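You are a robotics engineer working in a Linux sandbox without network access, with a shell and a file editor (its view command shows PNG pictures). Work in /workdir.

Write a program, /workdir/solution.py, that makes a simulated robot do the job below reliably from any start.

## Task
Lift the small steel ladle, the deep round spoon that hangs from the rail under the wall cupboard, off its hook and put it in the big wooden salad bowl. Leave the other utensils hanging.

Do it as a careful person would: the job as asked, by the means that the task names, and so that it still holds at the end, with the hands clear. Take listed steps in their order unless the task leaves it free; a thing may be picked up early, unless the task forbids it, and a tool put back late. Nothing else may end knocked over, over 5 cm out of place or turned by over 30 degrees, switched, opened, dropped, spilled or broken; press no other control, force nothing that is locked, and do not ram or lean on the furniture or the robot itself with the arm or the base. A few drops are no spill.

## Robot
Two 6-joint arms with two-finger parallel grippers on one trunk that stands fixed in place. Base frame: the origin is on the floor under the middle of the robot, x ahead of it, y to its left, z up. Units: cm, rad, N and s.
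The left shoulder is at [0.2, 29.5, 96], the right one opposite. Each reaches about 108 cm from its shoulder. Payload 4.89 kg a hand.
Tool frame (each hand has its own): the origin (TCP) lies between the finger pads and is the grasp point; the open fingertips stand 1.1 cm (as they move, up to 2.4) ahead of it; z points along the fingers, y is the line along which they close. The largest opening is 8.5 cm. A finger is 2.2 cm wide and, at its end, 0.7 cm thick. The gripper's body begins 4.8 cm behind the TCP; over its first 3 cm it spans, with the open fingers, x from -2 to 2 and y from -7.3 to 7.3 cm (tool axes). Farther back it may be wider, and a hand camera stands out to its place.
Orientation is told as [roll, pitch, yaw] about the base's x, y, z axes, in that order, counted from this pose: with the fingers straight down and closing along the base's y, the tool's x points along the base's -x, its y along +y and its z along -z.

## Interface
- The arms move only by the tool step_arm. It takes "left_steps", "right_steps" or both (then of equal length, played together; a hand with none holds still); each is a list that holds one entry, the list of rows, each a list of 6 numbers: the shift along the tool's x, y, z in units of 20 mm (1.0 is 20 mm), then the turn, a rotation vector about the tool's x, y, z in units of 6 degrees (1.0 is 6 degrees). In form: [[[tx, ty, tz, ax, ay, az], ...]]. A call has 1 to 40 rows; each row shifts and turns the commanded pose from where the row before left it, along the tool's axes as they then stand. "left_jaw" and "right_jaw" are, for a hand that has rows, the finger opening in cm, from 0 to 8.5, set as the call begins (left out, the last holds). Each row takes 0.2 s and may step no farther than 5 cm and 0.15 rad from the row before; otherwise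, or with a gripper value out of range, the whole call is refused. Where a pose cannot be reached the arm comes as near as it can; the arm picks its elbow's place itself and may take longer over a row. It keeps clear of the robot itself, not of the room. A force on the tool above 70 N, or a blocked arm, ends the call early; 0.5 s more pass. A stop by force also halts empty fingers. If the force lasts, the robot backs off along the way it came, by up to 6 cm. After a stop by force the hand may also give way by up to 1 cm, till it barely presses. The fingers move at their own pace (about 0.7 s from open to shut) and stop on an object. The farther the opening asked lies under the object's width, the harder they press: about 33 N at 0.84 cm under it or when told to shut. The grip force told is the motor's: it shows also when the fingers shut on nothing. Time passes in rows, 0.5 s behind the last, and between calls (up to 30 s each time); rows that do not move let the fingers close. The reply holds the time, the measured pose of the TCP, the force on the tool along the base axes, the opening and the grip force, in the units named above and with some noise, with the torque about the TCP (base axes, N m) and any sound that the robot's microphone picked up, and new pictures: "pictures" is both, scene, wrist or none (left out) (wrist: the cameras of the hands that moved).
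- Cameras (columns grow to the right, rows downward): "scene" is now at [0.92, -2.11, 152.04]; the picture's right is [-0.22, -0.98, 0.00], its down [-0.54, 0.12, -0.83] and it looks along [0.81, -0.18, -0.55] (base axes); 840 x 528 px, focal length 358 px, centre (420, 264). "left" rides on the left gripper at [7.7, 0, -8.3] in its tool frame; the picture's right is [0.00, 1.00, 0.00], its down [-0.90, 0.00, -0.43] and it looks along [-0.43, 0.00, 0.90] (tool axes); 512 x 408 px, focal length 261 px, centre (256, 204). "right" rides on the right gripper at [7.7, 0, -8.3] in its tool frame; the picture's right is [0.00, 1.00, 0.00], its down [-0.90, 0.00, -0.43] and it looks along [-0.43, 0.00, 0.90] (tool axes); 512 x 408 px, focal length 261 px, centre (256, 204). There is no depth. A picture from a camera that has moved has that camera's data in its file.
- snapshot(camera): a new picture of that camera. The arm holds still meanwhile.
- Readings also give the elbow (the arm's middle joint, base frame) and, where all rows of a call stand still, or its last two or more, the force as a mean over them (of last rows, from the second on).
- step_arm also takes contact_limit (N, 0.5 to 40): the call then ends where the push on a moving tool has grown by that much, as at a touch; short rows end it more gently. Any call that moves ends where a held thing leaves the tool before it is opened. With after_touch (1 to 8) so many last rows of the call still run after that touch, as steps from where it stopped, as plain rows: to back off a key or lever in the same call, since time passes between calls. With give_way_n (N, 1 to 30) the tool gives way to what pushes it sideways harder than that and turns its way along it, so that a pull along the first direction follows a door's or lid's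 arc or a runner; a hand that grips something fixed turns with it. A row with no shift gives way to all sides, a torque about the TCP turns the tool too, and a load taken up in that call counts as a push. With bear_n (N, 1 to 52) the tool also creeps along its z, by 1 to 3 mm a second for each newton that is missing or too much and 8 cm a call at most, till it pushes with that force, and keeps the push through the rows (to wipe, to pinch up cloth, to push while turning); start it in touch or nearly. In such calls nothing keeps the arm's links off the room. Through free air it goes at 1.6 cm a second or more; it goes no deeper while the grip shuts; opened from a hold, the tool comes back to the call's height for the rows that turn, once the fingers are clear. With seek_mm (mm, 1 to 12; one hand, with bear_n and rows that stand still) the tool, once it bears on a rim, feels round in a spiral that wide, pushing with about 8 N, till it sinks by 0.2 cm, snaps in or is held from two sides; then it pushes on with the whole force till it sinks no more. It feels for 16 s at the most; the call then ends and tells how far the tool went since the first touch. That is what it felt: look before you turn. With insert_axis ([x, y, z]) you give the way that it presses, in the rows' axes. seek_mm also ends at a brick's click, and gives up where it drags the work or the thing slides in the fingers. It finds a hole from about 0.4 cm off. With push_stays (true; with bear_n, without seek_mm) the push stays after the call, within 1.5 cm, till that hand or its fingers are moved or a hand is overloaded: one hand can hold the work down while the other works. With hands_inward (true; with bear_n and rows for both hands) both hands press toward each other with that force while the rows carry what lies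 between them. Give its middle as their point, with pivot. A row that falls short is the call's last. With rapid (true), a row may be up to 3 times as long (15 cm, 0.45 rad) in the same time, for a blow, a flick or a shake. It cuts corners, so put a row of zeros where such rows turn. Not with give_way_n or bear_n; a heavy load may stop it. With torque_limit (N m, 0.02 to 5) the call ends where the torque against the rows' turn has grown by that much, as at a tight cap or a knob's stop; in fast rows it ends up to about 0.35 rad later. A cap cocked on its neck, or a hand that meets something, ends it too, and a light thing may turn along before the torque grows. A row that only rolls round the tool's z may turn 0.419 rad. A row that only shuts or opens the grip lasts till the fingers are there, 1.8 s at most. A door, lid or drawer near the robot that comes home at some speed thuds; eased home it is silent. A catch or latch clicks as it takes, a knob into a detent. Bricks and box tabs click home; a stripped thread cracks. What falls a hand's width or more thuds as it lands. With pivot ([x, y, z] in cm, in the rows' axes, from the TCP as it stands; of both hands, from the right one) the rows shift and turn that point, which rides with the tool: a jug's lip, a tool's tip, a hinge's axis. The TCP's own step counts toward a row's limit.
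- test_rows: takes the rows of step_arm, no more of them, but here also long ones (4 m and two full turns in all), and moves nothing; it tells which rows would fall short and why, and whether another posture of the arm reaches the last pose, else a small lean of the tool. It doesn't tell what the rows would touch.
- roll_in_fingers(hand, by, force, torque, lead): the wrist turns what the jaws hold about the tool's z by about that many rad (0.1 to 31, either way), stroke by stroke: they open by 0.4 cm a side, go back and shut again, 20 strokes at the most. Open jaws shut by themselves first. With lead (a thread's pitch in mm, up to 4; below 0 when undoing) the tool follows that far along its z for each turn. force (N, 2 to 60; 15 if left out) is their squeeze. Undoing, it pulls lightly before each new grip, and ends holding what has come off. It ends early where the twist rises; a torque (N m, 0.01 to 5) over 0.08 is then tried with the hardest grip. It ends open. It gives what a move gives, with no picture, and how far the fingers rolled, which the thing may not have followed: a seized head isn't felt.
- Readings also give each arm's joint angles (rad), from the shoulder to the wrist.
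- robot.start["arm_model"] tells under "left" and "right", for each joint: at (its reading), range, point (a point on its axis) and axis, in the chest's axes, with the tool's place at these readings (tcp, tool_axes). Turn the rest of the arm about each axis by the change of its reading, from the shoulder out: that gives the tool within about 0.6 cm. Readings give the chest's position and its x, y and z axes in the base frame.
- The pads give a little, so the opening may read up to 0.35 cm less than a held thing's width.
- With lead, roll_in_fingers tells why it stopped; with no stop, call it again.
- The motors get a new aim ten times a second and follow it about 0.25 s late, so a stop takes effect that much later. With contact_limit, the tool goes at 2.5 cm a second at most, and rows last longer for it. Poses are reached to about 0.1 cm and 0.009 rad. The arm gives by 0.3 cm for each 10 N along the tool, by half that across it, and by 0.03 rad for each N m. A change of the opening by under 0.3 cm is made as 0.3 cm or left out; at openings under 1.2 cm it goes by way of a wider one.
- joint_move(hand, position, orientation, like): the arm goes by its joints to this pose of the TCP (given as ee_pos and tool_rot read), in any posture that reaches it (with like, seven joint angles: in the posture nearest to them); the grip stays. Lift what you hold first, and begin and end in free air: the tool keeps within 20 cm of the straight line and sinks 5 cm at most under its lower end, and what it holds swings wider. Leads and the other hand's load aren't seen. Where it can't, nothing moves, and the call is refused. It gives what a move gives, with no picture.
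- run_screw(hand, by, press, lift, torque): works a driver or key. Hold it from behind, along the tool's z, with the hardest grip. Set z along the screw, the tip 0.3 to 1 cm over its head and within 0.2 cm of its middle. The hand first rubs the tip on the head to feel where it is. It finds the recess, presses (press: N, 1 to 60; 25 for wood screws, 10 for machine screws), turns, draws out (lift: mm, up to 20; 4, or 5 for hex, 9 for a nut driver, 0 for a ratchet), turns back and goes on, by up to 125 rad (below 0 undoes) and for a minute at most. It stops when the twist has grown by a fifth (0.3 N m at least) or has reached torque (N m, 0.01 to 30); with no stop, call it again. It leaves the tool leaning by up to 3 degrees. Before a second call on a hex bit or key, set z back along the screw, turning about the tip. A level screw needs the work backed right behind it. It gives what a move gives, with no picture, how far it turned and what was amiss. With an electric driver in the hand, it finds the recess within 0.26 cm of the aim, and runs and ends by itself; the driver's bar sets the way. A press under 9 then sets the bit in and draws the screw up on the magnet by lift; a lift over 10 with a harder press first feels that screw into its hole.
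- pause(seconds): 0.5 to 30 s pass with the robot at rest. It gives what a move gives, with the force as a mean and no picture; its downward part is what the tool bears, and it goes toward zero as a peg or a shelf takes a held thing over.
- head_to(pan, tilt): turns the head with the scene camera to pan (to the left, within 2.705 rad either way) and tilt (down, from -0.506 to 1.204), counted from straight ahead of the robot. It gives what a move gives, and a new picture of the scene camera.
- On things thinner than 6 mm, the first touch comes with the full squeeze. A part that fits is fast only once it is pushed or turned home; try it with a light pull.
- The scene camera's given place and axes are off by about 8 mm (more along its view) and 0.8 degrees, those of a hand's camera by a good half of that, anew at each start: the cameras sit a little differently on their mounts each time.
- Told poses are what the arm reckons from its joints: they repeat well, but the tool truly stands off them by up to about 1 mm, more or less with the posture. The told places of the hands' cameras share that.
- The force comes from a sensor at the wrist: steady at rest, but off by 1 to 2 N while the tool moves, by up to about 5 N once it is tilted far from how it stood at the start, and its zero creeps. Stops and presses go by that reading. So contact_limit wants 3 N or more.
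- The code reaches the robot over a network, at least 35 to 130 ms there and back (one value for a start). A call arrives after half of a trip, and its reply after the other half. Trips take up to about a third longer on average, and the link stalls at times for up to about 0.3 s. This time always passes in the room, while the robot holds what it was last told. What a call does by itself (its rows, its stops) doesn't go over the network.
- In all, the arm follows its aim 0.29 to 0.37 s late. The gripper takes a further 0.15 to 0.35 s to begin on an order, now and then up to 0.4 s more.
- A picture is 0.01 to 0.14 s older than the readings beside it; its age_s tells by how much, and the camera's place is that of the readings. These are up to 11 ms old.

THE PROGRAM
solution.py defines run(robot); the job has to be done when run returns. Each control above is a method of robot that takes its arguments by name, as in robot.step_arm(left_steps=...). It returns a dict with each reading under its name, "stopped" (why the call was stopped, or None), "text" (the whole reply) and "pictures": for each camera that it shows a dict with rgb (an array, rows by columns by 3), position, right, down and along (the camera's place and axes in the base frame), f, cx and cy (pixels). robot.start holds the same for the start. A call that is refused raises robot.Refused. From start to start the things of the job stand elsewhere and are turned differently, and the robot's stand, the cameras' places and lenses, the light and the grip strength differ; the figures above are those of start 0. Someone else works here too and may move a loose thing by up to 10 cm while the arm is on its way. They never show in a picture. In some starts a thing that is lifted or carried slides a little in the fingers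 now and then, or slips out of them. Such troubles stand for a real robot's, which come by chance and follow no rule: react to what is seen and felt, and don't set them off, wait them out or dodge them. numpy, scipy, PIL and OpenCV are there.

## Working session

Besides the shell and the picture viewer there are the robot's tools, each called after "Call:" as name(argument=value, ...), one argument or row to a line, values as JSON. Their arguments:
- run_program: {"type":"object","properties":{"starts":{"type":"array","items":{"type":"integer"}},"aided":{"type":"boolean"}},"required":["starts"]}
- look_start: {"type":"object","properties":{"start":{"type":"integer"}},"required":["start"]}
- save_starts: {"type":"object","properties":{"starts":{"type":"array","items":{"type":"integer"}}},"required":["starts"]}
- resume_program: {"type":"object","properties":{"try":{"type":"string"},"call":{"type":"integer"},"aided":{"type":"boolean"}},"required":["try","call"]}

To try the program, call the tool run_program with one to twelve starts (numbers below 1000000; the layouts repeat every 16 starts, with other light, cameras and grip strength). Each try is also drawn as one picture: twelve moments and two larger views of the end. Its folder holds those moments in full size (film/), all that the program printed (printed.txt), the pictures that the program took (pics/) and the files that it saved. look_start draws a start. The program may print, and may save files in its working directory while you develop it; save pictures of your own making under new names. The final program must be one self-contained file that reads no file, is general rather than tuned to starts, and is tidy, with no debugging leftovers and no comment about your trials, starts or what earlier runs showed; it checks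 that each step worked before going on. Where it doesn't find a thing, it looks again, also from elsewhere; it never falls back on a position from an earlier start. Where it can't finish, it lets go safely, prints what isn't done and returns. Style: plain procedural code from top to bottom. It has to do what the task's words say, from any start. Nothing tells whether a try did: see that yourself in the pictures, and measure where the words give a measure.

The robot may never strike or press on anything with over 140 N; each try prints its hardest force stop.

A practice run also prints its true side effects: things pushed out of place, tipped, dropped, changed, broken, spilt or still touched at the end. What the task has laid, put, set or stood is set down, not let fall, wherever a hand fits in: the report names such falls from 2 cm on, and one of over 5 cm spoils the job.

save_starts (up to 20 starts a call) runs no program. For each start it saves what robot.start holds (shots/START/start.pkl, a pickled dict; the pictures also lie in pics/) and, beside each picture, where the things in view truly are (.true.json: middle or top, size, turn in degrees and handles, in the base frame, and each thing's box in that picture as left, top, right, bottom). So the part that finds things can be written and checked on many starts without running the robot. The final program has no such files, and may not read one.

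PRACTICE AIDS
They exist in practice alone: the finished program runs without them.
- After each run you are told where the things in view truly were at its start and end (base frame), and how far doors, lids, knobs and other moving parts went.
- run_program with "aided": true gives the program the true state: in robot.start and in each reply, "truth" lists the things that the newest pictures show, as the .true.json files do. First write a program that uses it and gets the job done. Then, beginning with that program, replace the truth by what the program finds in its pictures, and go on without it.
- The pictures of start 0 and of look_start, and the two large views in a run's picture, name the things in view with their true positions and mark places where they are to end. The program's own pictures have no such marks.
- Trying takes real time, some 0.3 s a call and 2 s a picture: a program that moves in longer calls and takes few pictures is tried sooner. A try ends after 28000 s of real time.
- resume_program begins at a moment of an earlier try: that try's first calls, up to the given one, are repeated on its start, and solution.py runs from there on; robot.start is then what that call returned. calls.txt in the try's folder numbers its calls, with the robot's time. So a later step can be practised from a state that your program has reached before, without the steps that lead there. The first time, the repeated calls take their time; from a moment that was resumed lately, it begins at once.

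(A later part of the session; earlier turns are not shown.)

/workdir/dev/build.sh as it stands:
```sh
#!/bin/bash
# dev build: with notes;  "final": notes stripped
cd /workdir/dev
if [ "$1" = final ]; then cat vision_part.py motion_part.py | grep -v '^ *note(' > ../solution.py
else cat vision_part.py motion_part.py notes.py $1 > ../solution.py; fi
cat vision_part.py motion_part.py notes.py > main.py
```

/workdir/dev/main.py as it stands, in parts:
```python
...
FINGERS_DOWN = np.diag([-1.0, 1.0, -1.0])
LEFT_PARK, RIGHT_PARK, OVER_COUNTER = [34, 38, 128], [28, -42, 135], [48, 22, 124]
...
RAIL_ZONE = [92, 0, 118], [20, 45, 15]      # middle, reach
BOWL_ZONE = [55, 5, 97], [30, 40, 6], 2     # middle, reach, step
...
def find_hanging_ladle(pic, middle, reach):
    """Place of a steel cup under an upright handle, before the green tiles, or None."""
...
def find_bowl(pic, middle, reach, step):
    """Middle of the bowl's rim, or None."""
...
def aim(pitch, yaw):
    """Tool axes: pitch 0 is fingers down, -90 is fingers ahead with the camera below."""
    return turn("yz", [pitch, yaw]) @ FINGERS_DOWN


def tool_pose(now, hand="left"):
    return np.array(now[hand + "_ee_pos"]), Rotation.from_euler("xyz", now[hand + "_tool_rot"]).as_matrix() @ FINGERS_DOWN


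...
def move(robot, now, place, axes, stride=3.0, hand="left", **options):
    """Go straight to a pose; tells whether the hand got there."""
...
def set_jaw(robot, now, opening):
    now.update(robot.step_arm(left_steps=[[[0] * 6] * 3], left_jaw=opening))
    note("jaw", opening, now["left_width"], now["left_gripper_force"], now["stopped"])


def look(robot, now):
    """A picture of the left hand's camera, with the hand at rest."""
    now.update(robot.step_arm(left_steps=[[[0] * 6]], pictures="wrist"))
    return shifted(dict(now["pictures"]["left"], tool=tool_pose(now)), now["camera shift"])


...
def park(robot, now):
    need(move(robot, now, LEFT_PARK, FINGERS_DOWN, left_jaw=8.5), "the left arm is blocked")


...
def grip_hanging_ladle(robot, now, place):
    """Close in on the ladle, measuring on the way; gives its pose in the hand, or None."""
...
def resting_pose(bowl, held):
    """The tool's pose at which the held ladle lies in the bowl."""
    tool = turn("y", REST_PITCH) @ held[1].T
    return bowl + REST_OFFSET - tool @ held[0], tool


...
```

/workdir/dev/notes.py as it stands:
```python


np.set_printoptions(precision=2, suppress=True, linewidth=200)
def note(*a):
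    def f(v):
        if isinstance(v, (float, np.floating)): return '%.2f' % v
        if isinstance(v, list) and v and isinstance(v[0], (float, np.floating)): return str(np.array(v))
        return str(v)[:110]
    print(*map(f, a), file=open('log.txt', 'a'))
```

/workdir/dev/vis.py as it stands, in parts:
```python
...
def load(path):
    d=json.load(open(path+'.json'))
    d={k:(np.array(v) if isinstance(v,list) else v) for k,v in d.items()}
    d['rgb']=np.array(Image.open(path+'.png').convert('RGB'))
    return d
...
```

Call:
run_program(
  starts=[4,100,1001,2002,3003,4004,5005,6006,7007,8008,9009,10010],
)

```text
start 4: the program ran to its end; ended at 64 s after 31 calls; force stops 0; side effects: none; picture: runs/010_start4/film.png
truly, at the start (base frame, cm): small ladle middle [92.5, -4.8, 122.6], turned -90.0 degrees; wooden salad bowl middle [51.0, 4.0, 91.5], turned -90.0 degrees; paper towel box door middle [77.6, 6.9, 134.3], turned to 0.0 degrees (shut 0.0, open 100.0)
truly, at the end (base frame, cm): small ladle middle [53.7, 4.5, 91.7], turned -87.0 degrees; wooden salad bowl middle [51.0, 4.0, 91.5], turned -90.0 degrees
truly, parts that move: paper towel box door turns from 0 (shut) to 100 (open) degrees: 0 at the start, 0 to 0 on the way, 0 at the end; ninth rack link turns from 0 (shut) to 85 (open) degrees: -0 at the start, -0 to -0 on the way, -0 at the end; eighth rack link turns from 0 (shut) to 85 (open) degrees: -0 at the start, -0 to -0 on the way, -0 at the end; seventh rack link turns from 0 (shut) to 85 (open) degrees: 0 at the start, 0 to 0 on the way, 0 at the end; sixth rack link turns from 0 (shut) to 85 (open) degrees: -0 at the start, -0 to -0 on the way, -0 at the end; first screen leaf turns from 0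 (shut) to 165 (open) degrees: 0 at the start, 0 to 0 on the way, 0 at the end; second screen leaf turns from 0 (shut) to 85 (open) degrees: 0 at the start, 0 to 0 on the way, 0 at the end; silicone tipped tongs arm turns from 0 (shut) to 12 (open) degrees: -0 at the start, -0 to -0 on the way, -0 at the end

start 100: the program ran to its end; ended at 63 s after 31 calls; force stops 0; side effects: none; picture: runs/010_start100/film.png
truly, at the start (base frame, cm): small ladle middle [92.5, -4.8, 122.6], turned -90.0 degrees; wooden salad bowl middle [51.0, 4.0, 91.5], turned -90.0 degrees; paper towel box door middle [77.6, 7.0, 134.3], turned to 0.0 degrees (shut 0.0, open 100.0); first screen leaf middle [70.4, -14.0, 105.5], turned to 0.0 degrees (shut 0.0, open 165.0)
truly, at the end (base frame, cm): small ladle middle [53.9, 3.9, 91.8], turned -87.0 degrees; wooden salad bowl middle [51.0, 4.0, 91.5], turned -90.0 degrees
truly, parts that move: paper towel box door turns from 0 (shut) to 100 (open) degrees: 0 at the start, 0 to 0 on the way, 0 at the end; first screen leaf turns from 0 (shut) to 165 (open) degrees: 0 at the start, 0 to 0 on the way, 0 at the end; ninth rack link turns from 0 (shut) to 85 (open) degrees: -0 at the start, -0 to -0 on the way, -0 at the end; eighth rack link turns from 0 (shut) to 85 (open) degrees: -0 at the start, -0 to -0 on the way, -0 at the end; seventh rack link turns from 0 (shut) to 85 (open) degrees: 0 at the start, 0 to 0 on the way, 0 at the end; sixth rack link turns from 0 (shut) to 85 (open) degrees: -0 at the start, -0 to -0 on the way, -0 at the end; fifth rack link turns from 0 (shut) to 85 (open) degrees: -0 at the start, -0 to -0 on the way, -0 at the end; second screen leaf turns from 0 (shut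) to 85 (open) degrees: 0 at the start, 0 to 0 on the way, 0 at the end

start 1001: the program ran to its end; ended at 64 s after 31 calls; force stops 0; side effects: none; picture: runs/010_start1001/film.png
truly, at the start (base frame, cm): small ladle middle [92.5, -4.8, 122.6], turned -90.0 degrees; wooden salad bowl middle [52.1, 7.0, 91.5], turned 101.0 degrees; first screen leaf middle [70.4, -14.0, 105.5], turned to 0.0 degrees (shut 0.0, open 165.0); paper towel box door middle [77.6, 7.0, 134.3], turned to 0.0 degrees (shut 0.0, open 100.0)
truly, at the end (base frame, cm): small ladle middle [54.5, 6.6, 91.5], turned -93.0 degrees; wooden salad bowl middle [52.1, 7.0, 91.5], turned 101.0 degrees
truly, parts that move: first screen leaf turns from 0 (shut) to 165 (open) degrees: 0 at the start, 0 to 0 on the way, 0 at the end; paper towel box door turns from 0 (shut) to 100 (open) degrees: 0 at the start, 0 to 0 on the way, 0 at the end; ninth rack link turns from 0 (shut) to 85 (open) degrees: -0 at the start, -0 to -0 on the way, -0 at the end; eighth rack link turns from 0 (shut) to 85 (open) degrees: -0 at the start, -0 to -0 on the way, -0 at the end; seventh rack link turns from 0 (shut) to 85 (open) degrees: 0 at the start, 0 to 0 on the way, 0 at the end; sixth rack link turns from 0 (shut) to 85 (open) degrees: -0 at the start, -0 to -0 on the way, -0 at the end; fifth rack link turns from 0 (shut) to 85 (open) degrees: -0 at the start, -0 to -0 on the way, -0 at the end; silicone tipped tongs arm turns from 0 (shut) to 12 (open) degrees: -0 at the start, -0 to -0 on the way, -0 at the end

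start 2002: the program ran to its end; ended at 65 s after 36 calls; force stops 0; side effects: none; picture: runs/010_start2002/film.png
truly, at the start (base frame, cm): small ladle middle [97.5, -4.8, 122.6], turned -90.0 degrees; wooden salad bowl middle [56.2, 12.9, 91.5], turned -87.0 degrees
truly, at the end (base frame, cm): small ladle middle [59.3, 12.9, 92.0], turned -87.0 degrees; wooden salad bowl middle [56.2, 12.9, 91.5], turned -87.0 degrees
truly, parts that move: paper towel box door turns from 0 (shut) to 100 (open) degrees: 0 at the start, 0 to 0 on the way, 0 at the end; first screen leaf turns from 0 (shut) to 165 (open) degrees: 0 at the start, 0 to 0 on the way, 0 at the end; second screen leaf turns from 0 (shut) to 85 (open) degrees: 0 at the start, 0 to 0 on the way, 0 at the end; silicone tipped tongs arm turns from 0 (shut) to 12 (open) degrees: -0 at the start, -0 to -0 on the way, -0 at the end; third screen leaf turns from 0 (shut) to 165 (open) degrees: -0 at the start, -0 to -0 on the way, -0 at the end; ninth rack link turns from 0 (shut) to 85 (open) degrees: -0 at the start, -0 to -0 on the way, -0 at the end; eighth rack link turns from 0 (shut) to 85 (open) degrees: -0 at the start, -0 to -0 on the way, -0 at the end; seventh rack link turns from 0 (shut) to 85 (open) degrees: 0 at the start, 0 to 0 on the way, 0 at the end

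start 3003: the program ran to its end; ended at 64 s after 31 calls; force stops 0; side effects: none; picture: runs/010_start3003/film.png
truly, at the start (base frame, cm): small ladle middle [92.5, 0.2, 122.6], turned -90.0 degrees; wooden salad bowl middle [50.7, 9.7, 91.5], turned -81.0 degrees; paper towel box door middle [77.6, 11.9, 134.3], turned to 0.0 degrees (shut 0.0, open 100.0)
truly, at the end (base frame, cm): small ladle middle [53.2, 9.6, 91.6], turned -92.0 degrees; wooden salad bowl middle [50.7, 9.7, 91.5], turned -81.0 degrees
truly, parts that move: paper towel box door turns from 0 (shut) to 100 (open) degrees: 0 at the start, 0 to 0 on the way, 0 at the end; first screen leaf turns from 0 (shut) to 165 (open) degrees: 0 at the start, 0 to 0 on the way, 0 at the end; ninth rack link turns from 0 (shut) to 85 (open) degrees: -0 at the start, -0 to -0 on the way, -0 at the end; eighth rack link turns from 0 (shut) to 85 (open) degrees: -0 at the start, -0 to -0 on the way, -0 at the end; seventh rack link turns from 0 (shut) to 85 (open) degrees: 0 at the start, 0 to 0 on the way, 0 at the end; second screen leaf turns from 0 (shut) to 85 (open) degrees: 0 at the start, 0 to 0 on the way, 0 at the end; silicone tipped tongs arm turns from 0 (shut) to 12 (open) degrees: -0 at the start, -0 to -0 on the way, -0 at the end; third screen leaf turns from 0 (shut) to 165 (open) degrees: -0 at the start, -0 to -0 on the way, -0 at the end

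start 4004: the program ran to its end; ended at 64 s after 31 calls; force stops 0; side effects: none; picture: runs/010_start4004/film.png
truly, at the start (base frame, cm): small ladle middle [92.5, -4.8, 122.6], turned -90.0 degrees; wooden salad bowl middle [51.0, 4.0, 91.5], turned -90.0 degrees; paper towel box door middle [77.6, 7.0, 134.3], turned to 0.0 degrees (shut 0.0, open 100.0)
truly, at the end (base frame, cm): small ladle middle [53.7, 4.0, 91.7], turned -90.0 degrees; wooden salad bowl middle [51.0, 4.0, 91.5], turned -90.0 degrees
truly, parts that move: paper towel box door turns from 0 (shut) to 100 (open) degrees: 0 at the start, 0 to 0 on the way, 0 at the end; ninth rack link turns from 0 (shut) to 85 (open) degrees: -0 at the start, -0 to -0 on the way, -0 at the end; eighth rack link turns from 0 (shut) to 85 (open) degrees: -0 at the start, -0 to -0 on the way, -0 at the end; seventh rack link turns from 0 (shut) to 85 (open) degrees: 0 at the start, 0 to 0 on the way, 0 at the end; sixth rack link turns from 0 (shut) to 85 (open) degrees: -0 at the start, -0 to -0 on the way, -0 at the end; first screen leaf turns from 0 (shut) to 165 (open) degrees: 0 at the start, 0 to 0 on the way, 0 at the end; second screen leaf turns from 0 (shut) to 85 (open) degrees: 0 at the start, 0 to 0 on the way, 0 at the end; silicone tipped tongs arm turns from 0 (shut) to 12 (open) degrees: -0 at the start, -0 to -0 on the way, -0 at the end

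start 5005: the program ran to its end; ended at 65 s after 31 calls; force stops 0; side effects: none; picture: runs/010_start5005/film.png
truly, at the start (base frame, cm): small ladle middle [87.5, -4.8, 122.6], turned -90.0 degrees; wooden salad bowl middle [45.0, 2.8, 91.5], turned -177.0 degrees; paper towel box door middle [72.6, 6.9, 134.3], turned to 0.0 degrees (shut 0.0, open 100.0); first screen leaf middle [65.4, -14.0, 105.5], turned to 0.0 degrees (shut 0.0, open 165.0); paper towel middle [76.7, 6.5, 129.7], its own corners [[78.7, 14.0, 127.7], [78.4, -1.0, 127.7], [73.4, -1.0, 130.1], [73.4, 14.0, 130.1]], 74% lying open
truly, at the end (base frame, cm): small ladle middle [48.0, 2.7, 91.9], turned -90.0 degrees; wooden salad bowl middle [45.0, 2.8, 91.5], turned -177.0 degrees
truly, parts that move: paper towel box door turns from 0 (shut) to 100 (open) degrees: 0 at the start, 0 to 0 on the way, 0 at the end; first screen leaf turns from 0 (shut) to 165 (open) degrees: 0 at the start, 0 to 0 on the way, 0 at the end; ninth rack link turns from 0 (shut) to 85 (open) degrees: -0 at the start, -0 to -0 on the way, -0 at the end; eighth rack link turns from 0 (shut) to 85 (open) degrees: -0 at the start, -0 to -0 on the way, -0 at the end; seventh rack link turns from 0 (shut) to 85 (open) degrees: 0 at the start, 0 to 0 on the way, 0 at the end; sixth rack link turns from 0 (shut) to 85 (open) degrees: -0 at the start, -0 to -0 on the way, -0 at the end; fifth rack link turns from 0 (shut) to 85 (open) degrees: -0 at the start, -0 to -0 on the way, -0 at the end; silicone tipped tongs arm turns from 0 (shut) to 12 (open) degrees: -0 at the start, -0 to -0 on the way, -0 at the end

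start 6006: the program ran to its end; ended at 64 s after 31 calls; force stops 0; side effects: none; picture: runs/010_start6006/film.png
truly, at the start (base frame, cm): small ladle middle [87.5, 0.2, 122.6], turned -90.0 degrees; wooden salad bowl middle [46.2, 9.0, 91.5], turned -90.0 degrees; paper towel box door middle [72.6, 12.0, 134.3], turned to 0.0 degrees (shut 0.0, open 100.0); paper towel middle [76.7, 11.5, 129.7], its own corners [[78.7, 19.0, 127.7], [78.4, 4.0, 127.7], [73.4, 4.0, 130.1], [73.4, 19.0, 130.1]], 74% lying open; first screen leaf middle [65.4, -9.0, 105.5], turned to 0.0 degrees (shut 0.0, open 165.0)
truly, at the end (base frame, cm): small ladle middle [48.8, 9.0, 91.6], turned -89.0 degrees; wooden salad bowl middle [46.2, 9.0, 91.5], turned -90.0 degrees
truly, parts that move: paper towel box door turns from 0 (shut) to 100 (open) degrees: 0 at the start, 0 to 0 on the way, 0 at the end; first screen leaf turns from 0 (shut) to 165 (open) degrees: 0 at the start, 0 to 0 on the way, 0 at the end; ninth rack link turns from 0 (shut) to 85 (open) degrees: -0 at the start, -0 to -0 on the way, -0 at the end; eighth rack link turns from 0 (shut) to 85 (open) degrees: -0 at the start, -0 to -0 on the way, -0 at the end; silicone tipped tongs arm turns from 0 (shut) to 12 (open) degrees: -0 at the start, -0 to -0 on the way, -0 at the end; seventh rack link turns from 0 (shut) to 85 (open) degrees: 0 at the start, 0 to 0 on the way, 0 at the end; sixth rack link turns from 0 (shut) to 85 (open) degrees: -0 at the start, -0 to -0 on the way, -0 at the end; fifth rack link turns from 0 (shut) to 85 (open) degrees: -0 at the start, -0 to -0 on the way, -0 at the end

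start 7007: the program ran to its end; ended at 63 s after 31 calls; force stops 0; side effects: none; picture: runs/010_start7007/film.png
truly, at the start (base frame, cm): small ladle middle [87.5, 0.2, 122.6], turned -90.0 degrees; wooden salad bowl middle [47.0, 6.6, 91.5], turned -6.0 degrees; paper towel box door middle [72.6, 11.9, 134.3], turned to 0.0 degrees (shut 0.0, open 100.0); first screen leaf middle [65.4, -9.0, 105.5], turned to 0.0 degrees (shut 0.0, open 165.0)
truly, at the end (base frame, cm): small ladle middle [49.9, 6.4, 91.8], turned -90.0 degrees; wooden salad bowl middle [47.0, 6.6, 91.5], turned -6.0 degrees
truly, parts that move: paper towel box door turns from 0 (shut) to 100 (open) degrees: 0 at the start, 0 to 0 on the way, 0 at the end; first screen leaf turns from 0 (shut) to 165 (open) degrees: 0 at the start, 0 to 0 on the way, 0 at the end; ninth rack link turns from 0 (shut) to 85 (open) degrees: -0 at the start, -0 to -0 on the way, -0 at the end; eighth rack link turns from 0 (shut) to 85 (open) degrees: -0 at the start, -0 to -0 on the way, -0 at the end; silicone tipped tongs arm turns from 0 (shut) to 12 (open) degrees: -0 at the start, -0 to -0 on the way, -0 at the end; seventh rack link turns from 0 (shut) to 85 (open) degrees: 0 at the start, 0 to 0 on the way, 0 at the end; sixth rack link turns from 0 (shut) to 85 (open) degrees: -0 at the start, -0 to -0 on the way, -0 at the end; fifth rack link turns from 0 (shut) to 85 (open) degrees: -0 at the start, -0 to -0 on the way, -0 at the end

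start 8008: the program ran to its end; ended at 63 s after 31 calls; force stops 0; side effects: none; picture: runs/010_start8008/film.png
truly, at the start (base frame, cm): small ladle middle [92.5, 0.2, 122.6], turned -90.0 degrees; wooden salad bowl middle [51.3, 12.5, 91.5], turned -176.0 degrees; paper towel box door middle [77.6, 11.9, 134.3], turned to 0.0 degrees (shut 0.0, open 100.0)
truly, at the end (base frame, cm): small ladle middle [53.7, 12.8, 91.5], turned -92.0 degrees; wooden salad bowl middle [51.3, 12.5, 91.5], turned -176.0 degrees
truly, parts that move: paper towel box door turns from 0 (shut) to 100 (open) degrees: 0 at the start, 0 to 0 on the way, 0 at the end; first screen leaf turns from 0 (shut) to 165 (open) degrees: 0 at the start, 0 to 0 on the way, 0 at the end; ninth rack link turns from 0 (shut) to 85 (open) degrees: -0 at the start, -0 to -0 on the way, -0 at the end; eighth rack link turns from 0 (shut) to 85 (open) degrees: -0 at the start, -0 to -0 on the way, -0 at the end; seventh rack link turns from 0 (shut) to 85 (open) degrees: 0 at the start, 0 to 0 on the way, 0 at the end; second screen leaf turns from 0 (shut) to 85 (open) degrees: 0 at the start, 0 to 0 on the way, 0 at the end; silicone tipped tongs arm turns from 0 (shut) to 12 (open) degrees: -0 at the start, -0 to -0 on the way, -0 at the end; third screen leaf turns from 0 (shut) to 165 (open) degrees: -0 at the start, -0 to -0 on the way, -0 at the end

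start 9009: the program ran to its end; ended at 63 s after 31 calls; force stops 0; side effects: none; picture: runs/010_start9009/film.png
truly, at the start (base frame, cm): small ladle middle [87.5, 0.2, 122.6], turned -90.0 degrees; wooden salad bowl middle [47.0, 9.0, 91.5], turned -90.0 degrees; paper towel box door middle [72.6, 11.9, 134.3], turned to 0.0 degrees (shut 0.0, open 100.0); paper towel middle [76.7, 11.5, 129.7], its own corners [[78.7, 19.0, 127.7], [78.4, 4.0, 127.7], [73.4, 4.0, 130.1], [73.4, 19.0, 130.1]], 74% lying open; first screen leaf middle [65.4, -9.0, 105.5], turned to 0.0 degrees (shut 0.0, open 165.0)
truly, at the end (base frame, cm): small ladle middle [49.7, 8.8, 91.7], turned -90.0 degrees; wooden salad bowl middle [47.0, 9.0, 91.5], turned -90.0 degrees
truly, parts that move: paper towel box door turns from 0 (shut) to 100 (open) degrees: 0 at the start, 0 to 0 on the way, 0 at the end; first screen leaf turns from 0 (shut) to 165 (open) degrees: 0 at the start, 0 to 0 on the way, 0 at the end; ninth rack link turns from 0 (shut) to 85 (open) degrees: -0 at the start, -0 to -0 on the way, -0 at the end; eighth rack link turns from 0 (shut) to 85 (open) degrees: -0 at the start, -0 to -0 on the way, -0 at the end; silicone tipped tongs arm turns from 0 (shut) to 12 (open) degrees: -0 at the start, -0 to -0 on the way, -0 at the end; seventh rack link turns from 0 (shut) to 85 (open) degrees: 0 at the start, 0 to 0 on the way, 0 at the end; sixth rack link turns from 0 (shut) to 85 (open) degrees: -0 at the start, -0 to -0 on the way, -0 at the end; second screen leaf turns from 0 (shut) to 85 (open) degrees: 0 at the start, 0 to 0 on the way, 0 at the end

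start 10010: the program ran to its end; ended at 62 s after 31 calls; force stops 0; side effects: none; picture: runs/010_start10010/film.png
truly, at the start (base frame, cm): small ladle middle [92.5, 5.2, 122.6], turned -90.0 degrees; wooden salad bowl middle [51.6, 14.0, 91.5], turned -90.0 degrees; paper towel box door middle [77.6, 16.9, 134.3], turned to 0.0 degrees (shut 0.0, open 100.0)
truly, at the end (base frame, cm): small ladle middle [54.1, 13.7, 91.5], turned -90.0 degrees; wooden salad bowl middle [51.6, 14.0, 91.5], turned -90.0 degrees
truly, parts that move: paper towel box door turns from 0 (shut) to 100 (open) degrees: 0 at the start, 0 to 0 on the way, 0 at the end; first screen leaf turns from 0 (shut) to 165 (open) degrees: 0 at the start, 0 to 0 on the way, 0 at the end; ninth rack link turns from 0 (shut) to 85 (open) degrees: -0 at the start, -0 to -0 on the way, -0 at the end; second screen leaf turns from 0 (shut) to 85 (open) degrees: 0 at the start, 0 to 0 on the way, 0 at the end; silicone tipped tongs arm turns from 0 (shut) to 12 (open) degrees: -0 at the start, -0 to -0 on the way, -0 at the end; third screen leaf turns from 0 (shut) to 165 (open) degrees: -0 at the start, -0 to -0 on the way, -0 at the end; eighth rack link turns from 0 (shut) to 85 (open) degrees: -0 at the start, -0 to -0 on the way, -0 at the end; seventh rack link turns from 0 (shut) to 85 (open) degrees: 0 at the start, 0 to 0 on the way, 0 at the end
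```

```bash
cd /workdir; for d in runs/00[2345]_start4; do echo == $d; ls $d; python3 - <<E
import pickle,os,numpy as np
p='$d/log.pkl'
if os.path.exists(p):
    L=pickle.load(open(p,'rb')); last=None
    for s in L:
        b=[t['centre'] for t in s.get('truth',[]) if 'bowl' in t['name']]
        if b and b[0]!=last: print(s['time'],s['left_ee_pos'],s['left_width'],b[0],s['left_contact_force'],s['stopped']); last=b[0]
E
done; grep -l -i bowl runs/00[2345]_start4/printed.txt
```

```text
== runs/002_start4
calls.txt
film
film.png
pics
printed.txt
solution.py
== runs/003_start4
calls.txt
film
film.png
pics
printed.txt
solution.py
== runs/004_start4
calls.txt
film
film.png
pics
printed.txt
solution.py
== runs/005_start4
calls.txt
film
film.png
pics
printed.txt
solution.py
runs/003_start4/printed.txt
```

```bash
cd /workdir; cut -c1-260 runs/003_start4/printed.txt | head -40; tail -30 runs/003_start4/solution.py; for d in runs/00[245]_start4; do echo == $d; cut -c1-170 $d/printed.txt | head -24; done
```

```text
move right [ 32 -38 135] -> [ 32.   -37.93 134.99] rot err 0.002 F [0.4, 0.7, 0.2] M [-0.11, 0.06, 0.01] w 8.52 0.0 None
move left [ 45  18 124] -> [ 44.98  18.04 124.03] rot err 0.006 F [-2.4, -0.1, 1.4] M [0.05, -0.19, 0.05] w 8.52 0.0 None
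move left [ 65.39   2.46 121.6 ] -> [ 65.35   2.43 121.75] rot err 0.005 F [-5.3, 1.5, 1.8] M [0.09, 0.35, -0.09] w 8.52 0.0 None
    6.4 small ladle [92.5, -4.8, 122.6] -90.0 42 [112.2, 132.9]
    6.4 wooden salad bowl [51.0, 4.0, 91.5] -90.0 0 [86.0, 97.0]
move left [ 78.98  -0.93 121.6 ] -> [ 79.13  -0.92 121.62] rot err 0.004 F [-5.2, 2.5, 1.7] M [0.08, 0.34, -0.21] w 8.52 0.1 None
move left [ 87.71  -3.11 121.6 ] -> [ 87.62  -3.15 121.66] rot err 0.005 F [-5.6, 1.8, 1.4] M [0.06, 0.29, -0.11] w 4.01 0.0 None
move left [ 94.5  -4.8 121.6] -> [ 94.44  -4.78 121.64] rot err 0.005 F [-5.7, 2.1, 1.9] M [0.08, 0.36, -0.17] w 4.01 0.1 None
    12.5 small ladle [92.5, -4.8, 122.6] -90.0 42 [112.2, 132.9]
    12.5 wooden salad bowl [51.0, 4.0, 91.5] -90.0 0 [86.0, 97.0]
move left [ 94.5  -4.8 121.6] -> [ 94.54  -4.78 121.54] rot err 0.005 F [-6.4, 1.8, 1.7] M [0.1, 0.28, -0.11] w 0.77 20.4 None
    14.1 small ladle [92.5, -4.8, 122.6] -90.0 42 [112.1, 133.0]
    14.1 wooden salad bowl [51.0, 4.0, 91.5] -90.0 0 [86.0, 97.0]
move left [ 94.5  -4.8 122.1] -> [ 94.49  -4.77 122.08] rot err 0.004 F [-5.3, 2.1, 1.7] M [0.09, 0.4, -0.18] w 0.77 20.9 None
move left [ 92.2  -4.8 124. ] -> [ 92.2   -4.81 124.07] rot err 0.007 F [-5.8, 2.0, 1.6] M [0.1, 0.38, -0.16] w 0.77 20.9 None
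    17.9 small ladle [90.2, -4.9, 125.1] -89.0 42 [114.7, 135.6]
    17.9 wooden salad bowl [51.0, 4.0, 91.5] -90.0 0 [86.0, 97.0]
move left [ 89.5  -4.3 124. ] -> [ 89.5   -4.33 123.95] rot err 0.007 F [-5.0, 1.9, 1.5] M [0.1, 0.38, -0.17] w 0.77 20.9 None
    19.9 small ladle [87.5, -4.4, 125.0] -90.0 42 [114.5, 135.5]
    19.9 wooden salad bowl [51.0, 4.0, 91.5] -90.0 0 [86.0, 97.0]
move left [ 75.09   0.04 119.6 ] -> [ 75.06   0.01 119.68] rot err 0.005 F [-5.5, 1.6, 0.9] M [0.07, 0.29, -0.12] w 0.48 17.6 None
    22.2 small ladle [76.5, 1.7, 120.8] 154.0 51 [110.4, 131.2]
    22.2 wooden salad bowl [51.0, 4.0, 91.5] -90.0 0 [86.0, 97.0]
move left [ 54.   4. 112.] -> [ 53.96   4.1  111.96] rot err 0.003 F [-1.6, 0.2, 0.7] M [0.01, -0.16, 0.01] w 0.48 17.9 None
    25.3 small ladle [55.8, 5.7, 111.4] 31.0 107 [105.9, 117.0]
    25.3 wooden salad bowl [51.0, 4.0, 91.5] -90.0 0 [86.0, 97.0]
move left [53.72  3.32 95.5 ] -> [53.75  3.26 95.52] rot err 0.004 F [-2.3, 0.3, 1.7] M [-0.06, -0.31, 0.0] w 0.43 18.2 None
    27.8 small ladle [55.7, 4.7, 94.8] 102.0 93 [87.7, 101.8]
    27.8 wooden salad bowl [51.0, 4.0, 91.5] -90.0 0 [86.0, 97.0]
move left [53.72  3.32 88.5 ] -> [53.78  3.26 93.58] rot err 0.002 F [-1.3, 0.1, 0.3] M [0.01, -0.11, 0.01] w 0.43 17.4 stopped in row 9 (left hand): the force on the tool changed by as much as was asked; the commanded pose now lies on the row's line, as far a
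    30.2 small ladle [55.8, 4.8, 93.2] 127.0 79 [85.3, 101.2]
    30.2 wooden salad bowl [51.0, 4.0, 91.5] -90.0 0 [86.0, 97.0]
move left [53.78  3.26 93.58] -> [53.79  3.26 93.61] rot err 0.008 F [-1.4, -0.2, 1.0] M [0.05, -0.11, 0.02] w 3.0 0.1 None
    31.8 small ladle [54.1, 2.7, 92.1] -94.0 21 [82.6, 101.6]
    31.8 wooden salad bowl [51.0, 4.0, 91.5] -90.0 0 [86.0, 97.0]
move left [ 46.51   5.07 112.12] -> [ 46.5    5.06 112.14] rot err 0.002 F [-1.7, 0.3, 1.2] M [0.01, -0.13, -0.02] w 3.0 0.1 None
    34.5 small ladle [54.1, 2.7, 92.1] -94.0 21 [82.6, 101.6]
    34.5 wooden salad bowl [51.0, 4.0, 91.5] -90.0 0 [86.0, 97.0]
    return st
def tr(st,name): return np.array([t for t in st['truth'] if t['name']==name][0]['centre'])
def show(st):
    for t in st.get('truth',[]):
        if t['name'] in('small ladle','wooden salad bowl'): print('   ',st['time'],t['name'],t['centre'],t['yaw'],t['tilt'],t['foot_top_z'])
def run(robot):
    st=robot.start
    L=tr(st,'small ladle'); B=tr(st,'wooden salad bowl')
    st=move(robot,st,[32,-38,135],DOWN,'right')
    st=move(robot,st,[45,18,124],ori(-30,-15))
    R=ori(-90,-14); z=R[:,2]
    G=L+[2.0,0,-1.0]
    st=move(robot,st,G-30*z,R,pictures='both'); show(st)
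    st=move(robot,st,G-16*z,R,pictures='wrist')
    st=move(robot,st,G-7*z,R,jaw=4,pictures='wrist')
    st=move(robot,st,G,R,step=1,pictures='both'); show(st)
    st=move(robot,st,G,R,jaw=0,pictures='both'); show(st)
    st=move(robot,st,G+[0,0,.5],R,step=.3,contact_limit=8)
    st=move(robot,st,G+[-2.3,0,2.4],R,step=.3,contact_limit=8,pictures='both'); show(st)
    st=move(robot,st,G+[-5,0.5,2.4],R,step=.5,contact_limit=8,pictures='both'); show(st)
    st=move(robot,st,G-20*z+[0,0,-2],R,step=2,pictures='both'); show(st)
    R=ori(-22,-14)
    st=move(robot,st,[B[0]+3,B[1],112],R,step=2,pictures='both'); show(st)
    B=tr(st,'wooden salad bowl')
    h=np.array([z[0],z[1],0])
    st=move(robot,st,B+2.8*h+[0,0,4],R,step=2,pictures='both'); show(st)
    st=move(robot,st,B+2.8*h+[0,0,-3],R,step=.3,contact_limit=3,pictures='both'); show(st)
    p,_=pose(st)
    st=move(robot,st,p,R,jaw=3,pictures='both'); show(st)
    st=move(robot,st,p-20*R[:,2],R,step=2,pictures='both'); show(st)
== runs/002_start4
move right [ 32 -38 135] -> [ 32.   -37.93 134.99] rot err 0.002 F [0.4, 0.7, 0.2] M [-0.11, 0.06, 0.01] w 8.52 0.0 None
move left [ 45  18 124] -> [ 44.98  18.04 124.03] rot err 0.006 F [-2.4, -0.1, 1.4] M [0.05, -0.19, 0.05] w 8.52 0.0 None
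move left [ 62.5   3.2 121.6] -> [ 62.46   3.17 121.71] rot err 0.003 F [-5.4, 1.6, 1.6] M [0.08, 0.31, -0.1] w 8.52 0.0 None
time: 6.4
left_ee_pos: [62.46, 3.17, 121.71]
left_tool_rot: [2.154, -1.569, -2.414]
left_contact_force: [-5.4, 1.6, 1.6]
left_moment: [0.08, 0.31, -0.1]
left_width: 8.52
left_gripper_force: 0.0
left_joint angles: [0.485, 0.333, 0.0, 1.913, 3.817, 1.798, -0.002]
left_elbow: [18.0, 34.89, 136.19]
right_ee_pos: [31.96, -38.0, 135.01]
right_tool_rot: [0.0, 0.0, 0.0]
right_contact_force: [0.0, 0.0, 0.1]
right_moment: [0.0, 0.0, 0.0]
right_width: 8.52
right_gripper_force: 0.0
right_joint angles: [-0.382, -0.435, 0.0, 1.325, 0.89, 1.571, -0.38]
right_elbow: [-10.29, -34.7, 134.6]
left joints allow a turn about the tool's z of: [2.967, -2.967]
chest position: [0.01, -0.01, 96.0]
chest axes: [[1.0, -0.0001, 0.0], [0.0001, 1.0, 0.0], [0.0, 0.0, 1.0]]
head pan, tilt: [0.002, 0.681]
== runs/004_start4
move right [ 32 -38 135] -> [ 32.   -37.93 134.99] rot err 0.002 F [0.4, 0.7, 0.2] M [-0.11, 0.06, 0.01] w 8.52 0.0 None
move left [ 40   0 125] -> [ 39.95  -0.05 124.99] rot err 0.003 F [0.2, 0.3, 0.2] M [-0.04, 0.04, 0.0] w 3.0 0.0 None
move left [ 40   0 125] -> [ 39.95  -0.03 125.02] rot err 0.005 F [-0.4, 0.0, 0.6] M [0.0, -0.04, 0.01] w 3.0 0.1 None
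Traceback (most recent call last):
  File "solution.py", line 35, in run
    st=move(robot,st,[B[0],B[1],105],DOWN,jaw=0)
  File "solution.py", line 17, in move
    p,R=pose(st,hand)
        ~~~~^^^^^^^^^
  File "solution.py", line 7, in pose
    return np.array(st[hand+'_ee_pos'],float), Rotation.from_euler('xyz',st[hand+'_tool_rot']).as_matrix()@DOWN
                    ~~^^^^^^^^^^^^^^^^
KeyError: 'left_ee_pos'
== runs/005_start4
move right [ 32 -38 135] -> [ 32.   -37.93 134.99] rot err 0.002 F [0.4, 0.7, 0.2] M [-0.11, 0.06, 0.01] w 8.52 0.0 None
move left [ 40   0 125] -> [ 39.95  -0.05 124.99] rot err 0.003 F [0.2, 0.3, 0.2] M [-0.04, 0.04, 0.0] w 3.0 0.0 None
move left [ 40   0 125] -> [ 39.95  -0.03 125.02] rot err 0.004 F [-0.4, -0.3, 0.4] M [0.05, -0.05, 0.01] w 3.0 0.1 None
dict_keys(['stopped', 'text', 'taken', 'truth', 'pictures']) taken
move left [ 51.   4. 105.] -> [ 50.92   4.08 104.99] rot err 0.003 F [-0.2, -0.5, 0.5] M [0.07, -0.03, 0.0] w 0.0 16.0 None
move left [51.  4. 95.] -> [51.07  3.91 95.05] rot err 0.000 F [0.0, -0.5, 0.3] M [0.07, 0.0, 0.01] w 0.0 16.6 None
move left [51.  4. 87.] -> [51.04  3.98 92.12] rot err 0.002 F [-0.5, 0.3, 0.4] M [0.02, -0.06, 0.0] w 0.0 16.0 stopped in row 17 (left hand): the force on the tool chang
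move left [51.04  3.98 97.12] -> [51.02  3.97 97.13] rot err 0.002 F [-0.1, -0.2, -0.4] M [0.02, -0.01, 0.0] w 0.0 16.1 None
move left [48.  4. 95.] -> [48.04  3.96 95.02] rot err 0.004 F [-0.4, -0.7, -0.2] M [0.09, -0.05, 0.0] w 0.0 16.1 None
move left [48.  4. 87.] -> [48.03  3.98 93.46] rot err 0.007 F [0.2, -0.3, 0.7] M [0.1, 0.01, 0.02] w 0.0 16.5 stopped in row 10 (left hand): the force on the tool change
move left [48.03  3.98 98.46] -> [47.99  3.99 98.43] rot err 0.002 F [-0.4, -0.3, 0.0] M [0.05, -0.05, 0.0] w 0.0 16.3 None
move left [46.   4.  95.5] -> [46.06  3.95 95.52] rot err 0.007 F [0.0, -0.4, -0.3] M [0.07, 0.0, 0.02] w 0.0 16.2 None
move left [46.  4. 87.] -> [46.05  3.98 94.93] rot err 0.007 F [-0.7, -0.1, 0.6] M [0.0, -0.05, 0.02] w 0.0 16.6 stopped in row 5 (left hand): the force on the tool chang
move left [46.05  3.98 99.93] -> [46.04  3.98 99.94] rot err 0.001 F [0.2, -0.7, -0.3] M [0.09, 0.03, 0.0] w 0.0 16.9 None
move left [44.  4. 97.] -> [44.03  4.02 97.11] rot err 0.004 F [2.2, 0.9, 2.3] M [0.06, -0.02, -0.01] w 0.0 16.2 None
move left [44.  4. 87.] -> [44.02  4.08 97.09] rot err 0.004 F [1.4, 1.0, 2.8] M [0.13, -0.05, -0.02] w 0.0 15.9 stopped in row 3 (left hand): the force on the tool chang
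move left [ 44.02   4.08 102.09] -> [ 44.01   4.08 101.95] rot err 0.000 F [0.0, -0.4, -0.5] M [0.04, 0.0, -0.01] w 0.0 16.0 None
move left [42.  4. 99.] -> [42.01  3.93 99.26] rot err 0.004 F [0.6, -0.6, 5.6] M [-0.01, -0.08, -0.01] w 0.0 11.1 None
move left [42.  4. 87.] -> [42.02  3.94 99.35] rot err 0.003 F [1.0, 0.2, 3.7] M [0.13, -0.06, 0.02] w 0.0 16.1 stopped in row 2 (left hand): the force on the tool change
move left [ 42.02   3.94 104.35] -> [ 41.95   3.94 104.26] rot err 0.002 F [-0.5, -0.3, -0.3] M [0.04, -0.08, 0.0] w 0.0 15.8 None
move left [ 40.   4. 102.] -> [ 40.     4.01 101.94] rot err 0.003 F [0.1, 0.0, 0.1] M [0.01, 0.03, 0.02] w 0.0 16.3 None
move left [40.  4. 87.] -> [40.03  3.98 99.38] rot err 0.003 F [-0.7, -0.5, 0.1] M [0.03, -0.08, 0.0] w 0.0 16.2 stopped in row 16 (left hand): the force on the tool chan
move left [ 40.03   3.98 104.38] -> [ 40.03   4.   104.39] rot err 0.001 F [0.1, 0.0, -0.1] M [0.0, 0.01, -0.02] w 0.0 16.2 None
move left [ 38.7   4.  104. ] -> [ 38.72   4.   103.97] rot err 0.003 F [0.1, -0.4, 0.1] M [0.06, 0.04, 0.0] w 0.0 16.7 None
```

```bash
cd /workdir; for d in runs/010_*; do echo $d $(grep -E "^(held|touch|jaw 0)" $d/log.txt | sed -E 's/\] \[.*//; s/None//'); done | cut -c1-170
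cd dev; cat > drop1.py <<'E'

import pickle
def run(robot):
    now = dict(robot.start, **{"camera shift": np.zeros(3)})
    seed = int(abs(now["left_ee_pos"][0]*100+now["left_ee_pos"][1]*1000))
    u = np.random.default_rng(seed).uniform()
    move(robot, now, RIGHT_PARK, FINGERS_DOWN, hand="right")
    park(robot, now)
    D = dict(before=robot.head_to(pan=0.05, tilt=0.52)["pictures"]["scene"])
    bowl = find_bowl(D["before"], *BOWL_ZONE)
    ladle = find_hanging_ladle(D["before"], *RAIL_ZONE)
    held = grip_hanging_ladle(robot, now, ladle)
    grip, tool = tool_pose(now)
    for offset in ([0, 0, 0.55], [-2.1, 0, 2.3], [-4, 0, 2.3]):
        move(robot, now, grip + offset, tool, 0.3, contact_limit=8)
    rest, t2 = resting_pose(bowl, held)
    W = [(grip+[-4,0,2.3],tool),(grip+[-10,-.5,-3],tool),(grip+[-24,0,-4],tool),(rest+[0,0,21],t2)]
    s = u*3; k = int(s); f = s-k
    for w in W[1:k+1]: move(robot, now, *w, 2)
    a, b = W[k], W[k+1]
    R = a[1] @ Rotation.from_rotvec(f*Rotation.from_matrix(a[1].T@b[1]).as_rotvec()).as_matrix()
    move(robot, now, a[0]+(b[0]-a[0])*f, R, 2)
    set_jaw(robot, now, 3)
    print('drop %.2f' % s, grip, tool_pose(now)[0])
    if k < 2: move(robot, now, *W[2], 2)
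    move(robot, now, OVER_COUNTER, aim(-40, 0), left_jaw=8.5)
    park(robot, now)
    r = robot.head_to(pan=0.05, tilt=0.52)
    D.update(after=r["pictures"]["scene"], grip=grip, bowl=bowl, s=s, views=[], truth=[r.get('truth')])
    for off, pitch in (([-42, 16, -3], 0), ([-32, 4, -3], -10), ([-28, 14, -8], -20)):
        move(robot, now, grip + off, aim(pitch, 0))
        D['views'].append(look(robot, now)); D['truth'].append(now.get('truth'))
    pickle.dump(D, open('drop.pkl', 'wb'))
E
./build.sh drop1.py
```

```text
runs/010_start100 jaw 0 0.75 36.30 held 0.39 [-0.11 0.16 0.1 -0.88 -2.6 held 0.39 [ 0.3 -0.51 -0.31 -0.42 -1.12 touch [-0.07 -0.1 0.05]
runs/010_start1001 jaw 0 0.77 33.90 held 0.37 [-0.17 0.35 0.55 -1.18 -0.8 held 0.28 [ 0.13 0.07 -0.13 -2.75 6.01 touch [ 0.03 0.2 -0.24]
runs/010_start10010 jaw 0 0.75 28.70 held 0.42 [0.02 0.14 0.25 0.57 2.56 held 0.38 [-0.11 -0. 0.17 -0.76 -0.37 touch [-0.05 0.02 -0.49]
runs/010_start2002 jaw 0 0.76 29.70 held 0.44 [ 0.02 -0.15 -0.17 -0.13 1.35 held 0.42 [ 0.12 -0.08 -0.11 0.48 -1.73 touch [ 0.03 -0.12 0.29]
runs/010_start3003 jaw 0 0.76 33.00 held 0.43 [ 0.05 0. -0.17 1.28 1.22 held 0.34 [-0.11 -0.05 0.22 -0.77 -3.11 touch [-0.18 -0.08 -0.29]
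runs/010_start4 jaw 0 0.77 20.90 held 0.41 [ 0.04 -0.01 -0.16 1.33 -2.41 held 0.23 [-0.59 0.12 1.19 -1.8 -2.06 touch [-0.03 -0.07 0.13]
runs/010_start4004 jaw 0 0.75 28.00 held 0.45 [-0.04 -0.06 -0.28 0.4 -0.69 held 0.50 [ 0.02 0.04 -0.04 -0.29 0.65 touch [ 0.19 -0.03 -0.06]
runs/010_start5005 jaw 0 0.76 44.20 held 0.39 [ 0.02 -0.04 -0.11 0.34 -1.83 held 0.42 [-0.02 0.07 -0.11 0.05 2.44 touch [ 0.11 0.11 -0.11]
runs/010_start6006 jaw 0 0.75 43.90 held 0.43 [-0.06 -0.01 0.14 0.92 -2.72 held 0.52 [-0. -0.25 0.01 -0.35 -4.01 touch [ 0.12 -0.04 -0.11]
runs/010_start7007 jaw 0 0.76 30.60 held 0.37 [ 0.24 0.04 -0.38 0.62 -0.74 held 0.44 [ 0.01 0.01 -0.02 0.06 1.54 touch [-0.08 -0.09 -0.14]
runs/010_start8008 jaw 0 0.76 24.70 held 0.40 [ 0.03 0.03 -0.2 1.26 -3.02 held 0.39 [-0.02 -0.19 0.06 -1.51 1.69 touch [-0.05 0.03 -0.58]
runs/010_start9009 jaw 0 0.76 24.30 held 0.44 [-0.17 -0.07 0.22 0.93 0.03 held 0.45 [ 0.27 0.09 -0.17 -2.45 0.8 touch [ 0.01 -0.12 -0.04]
```

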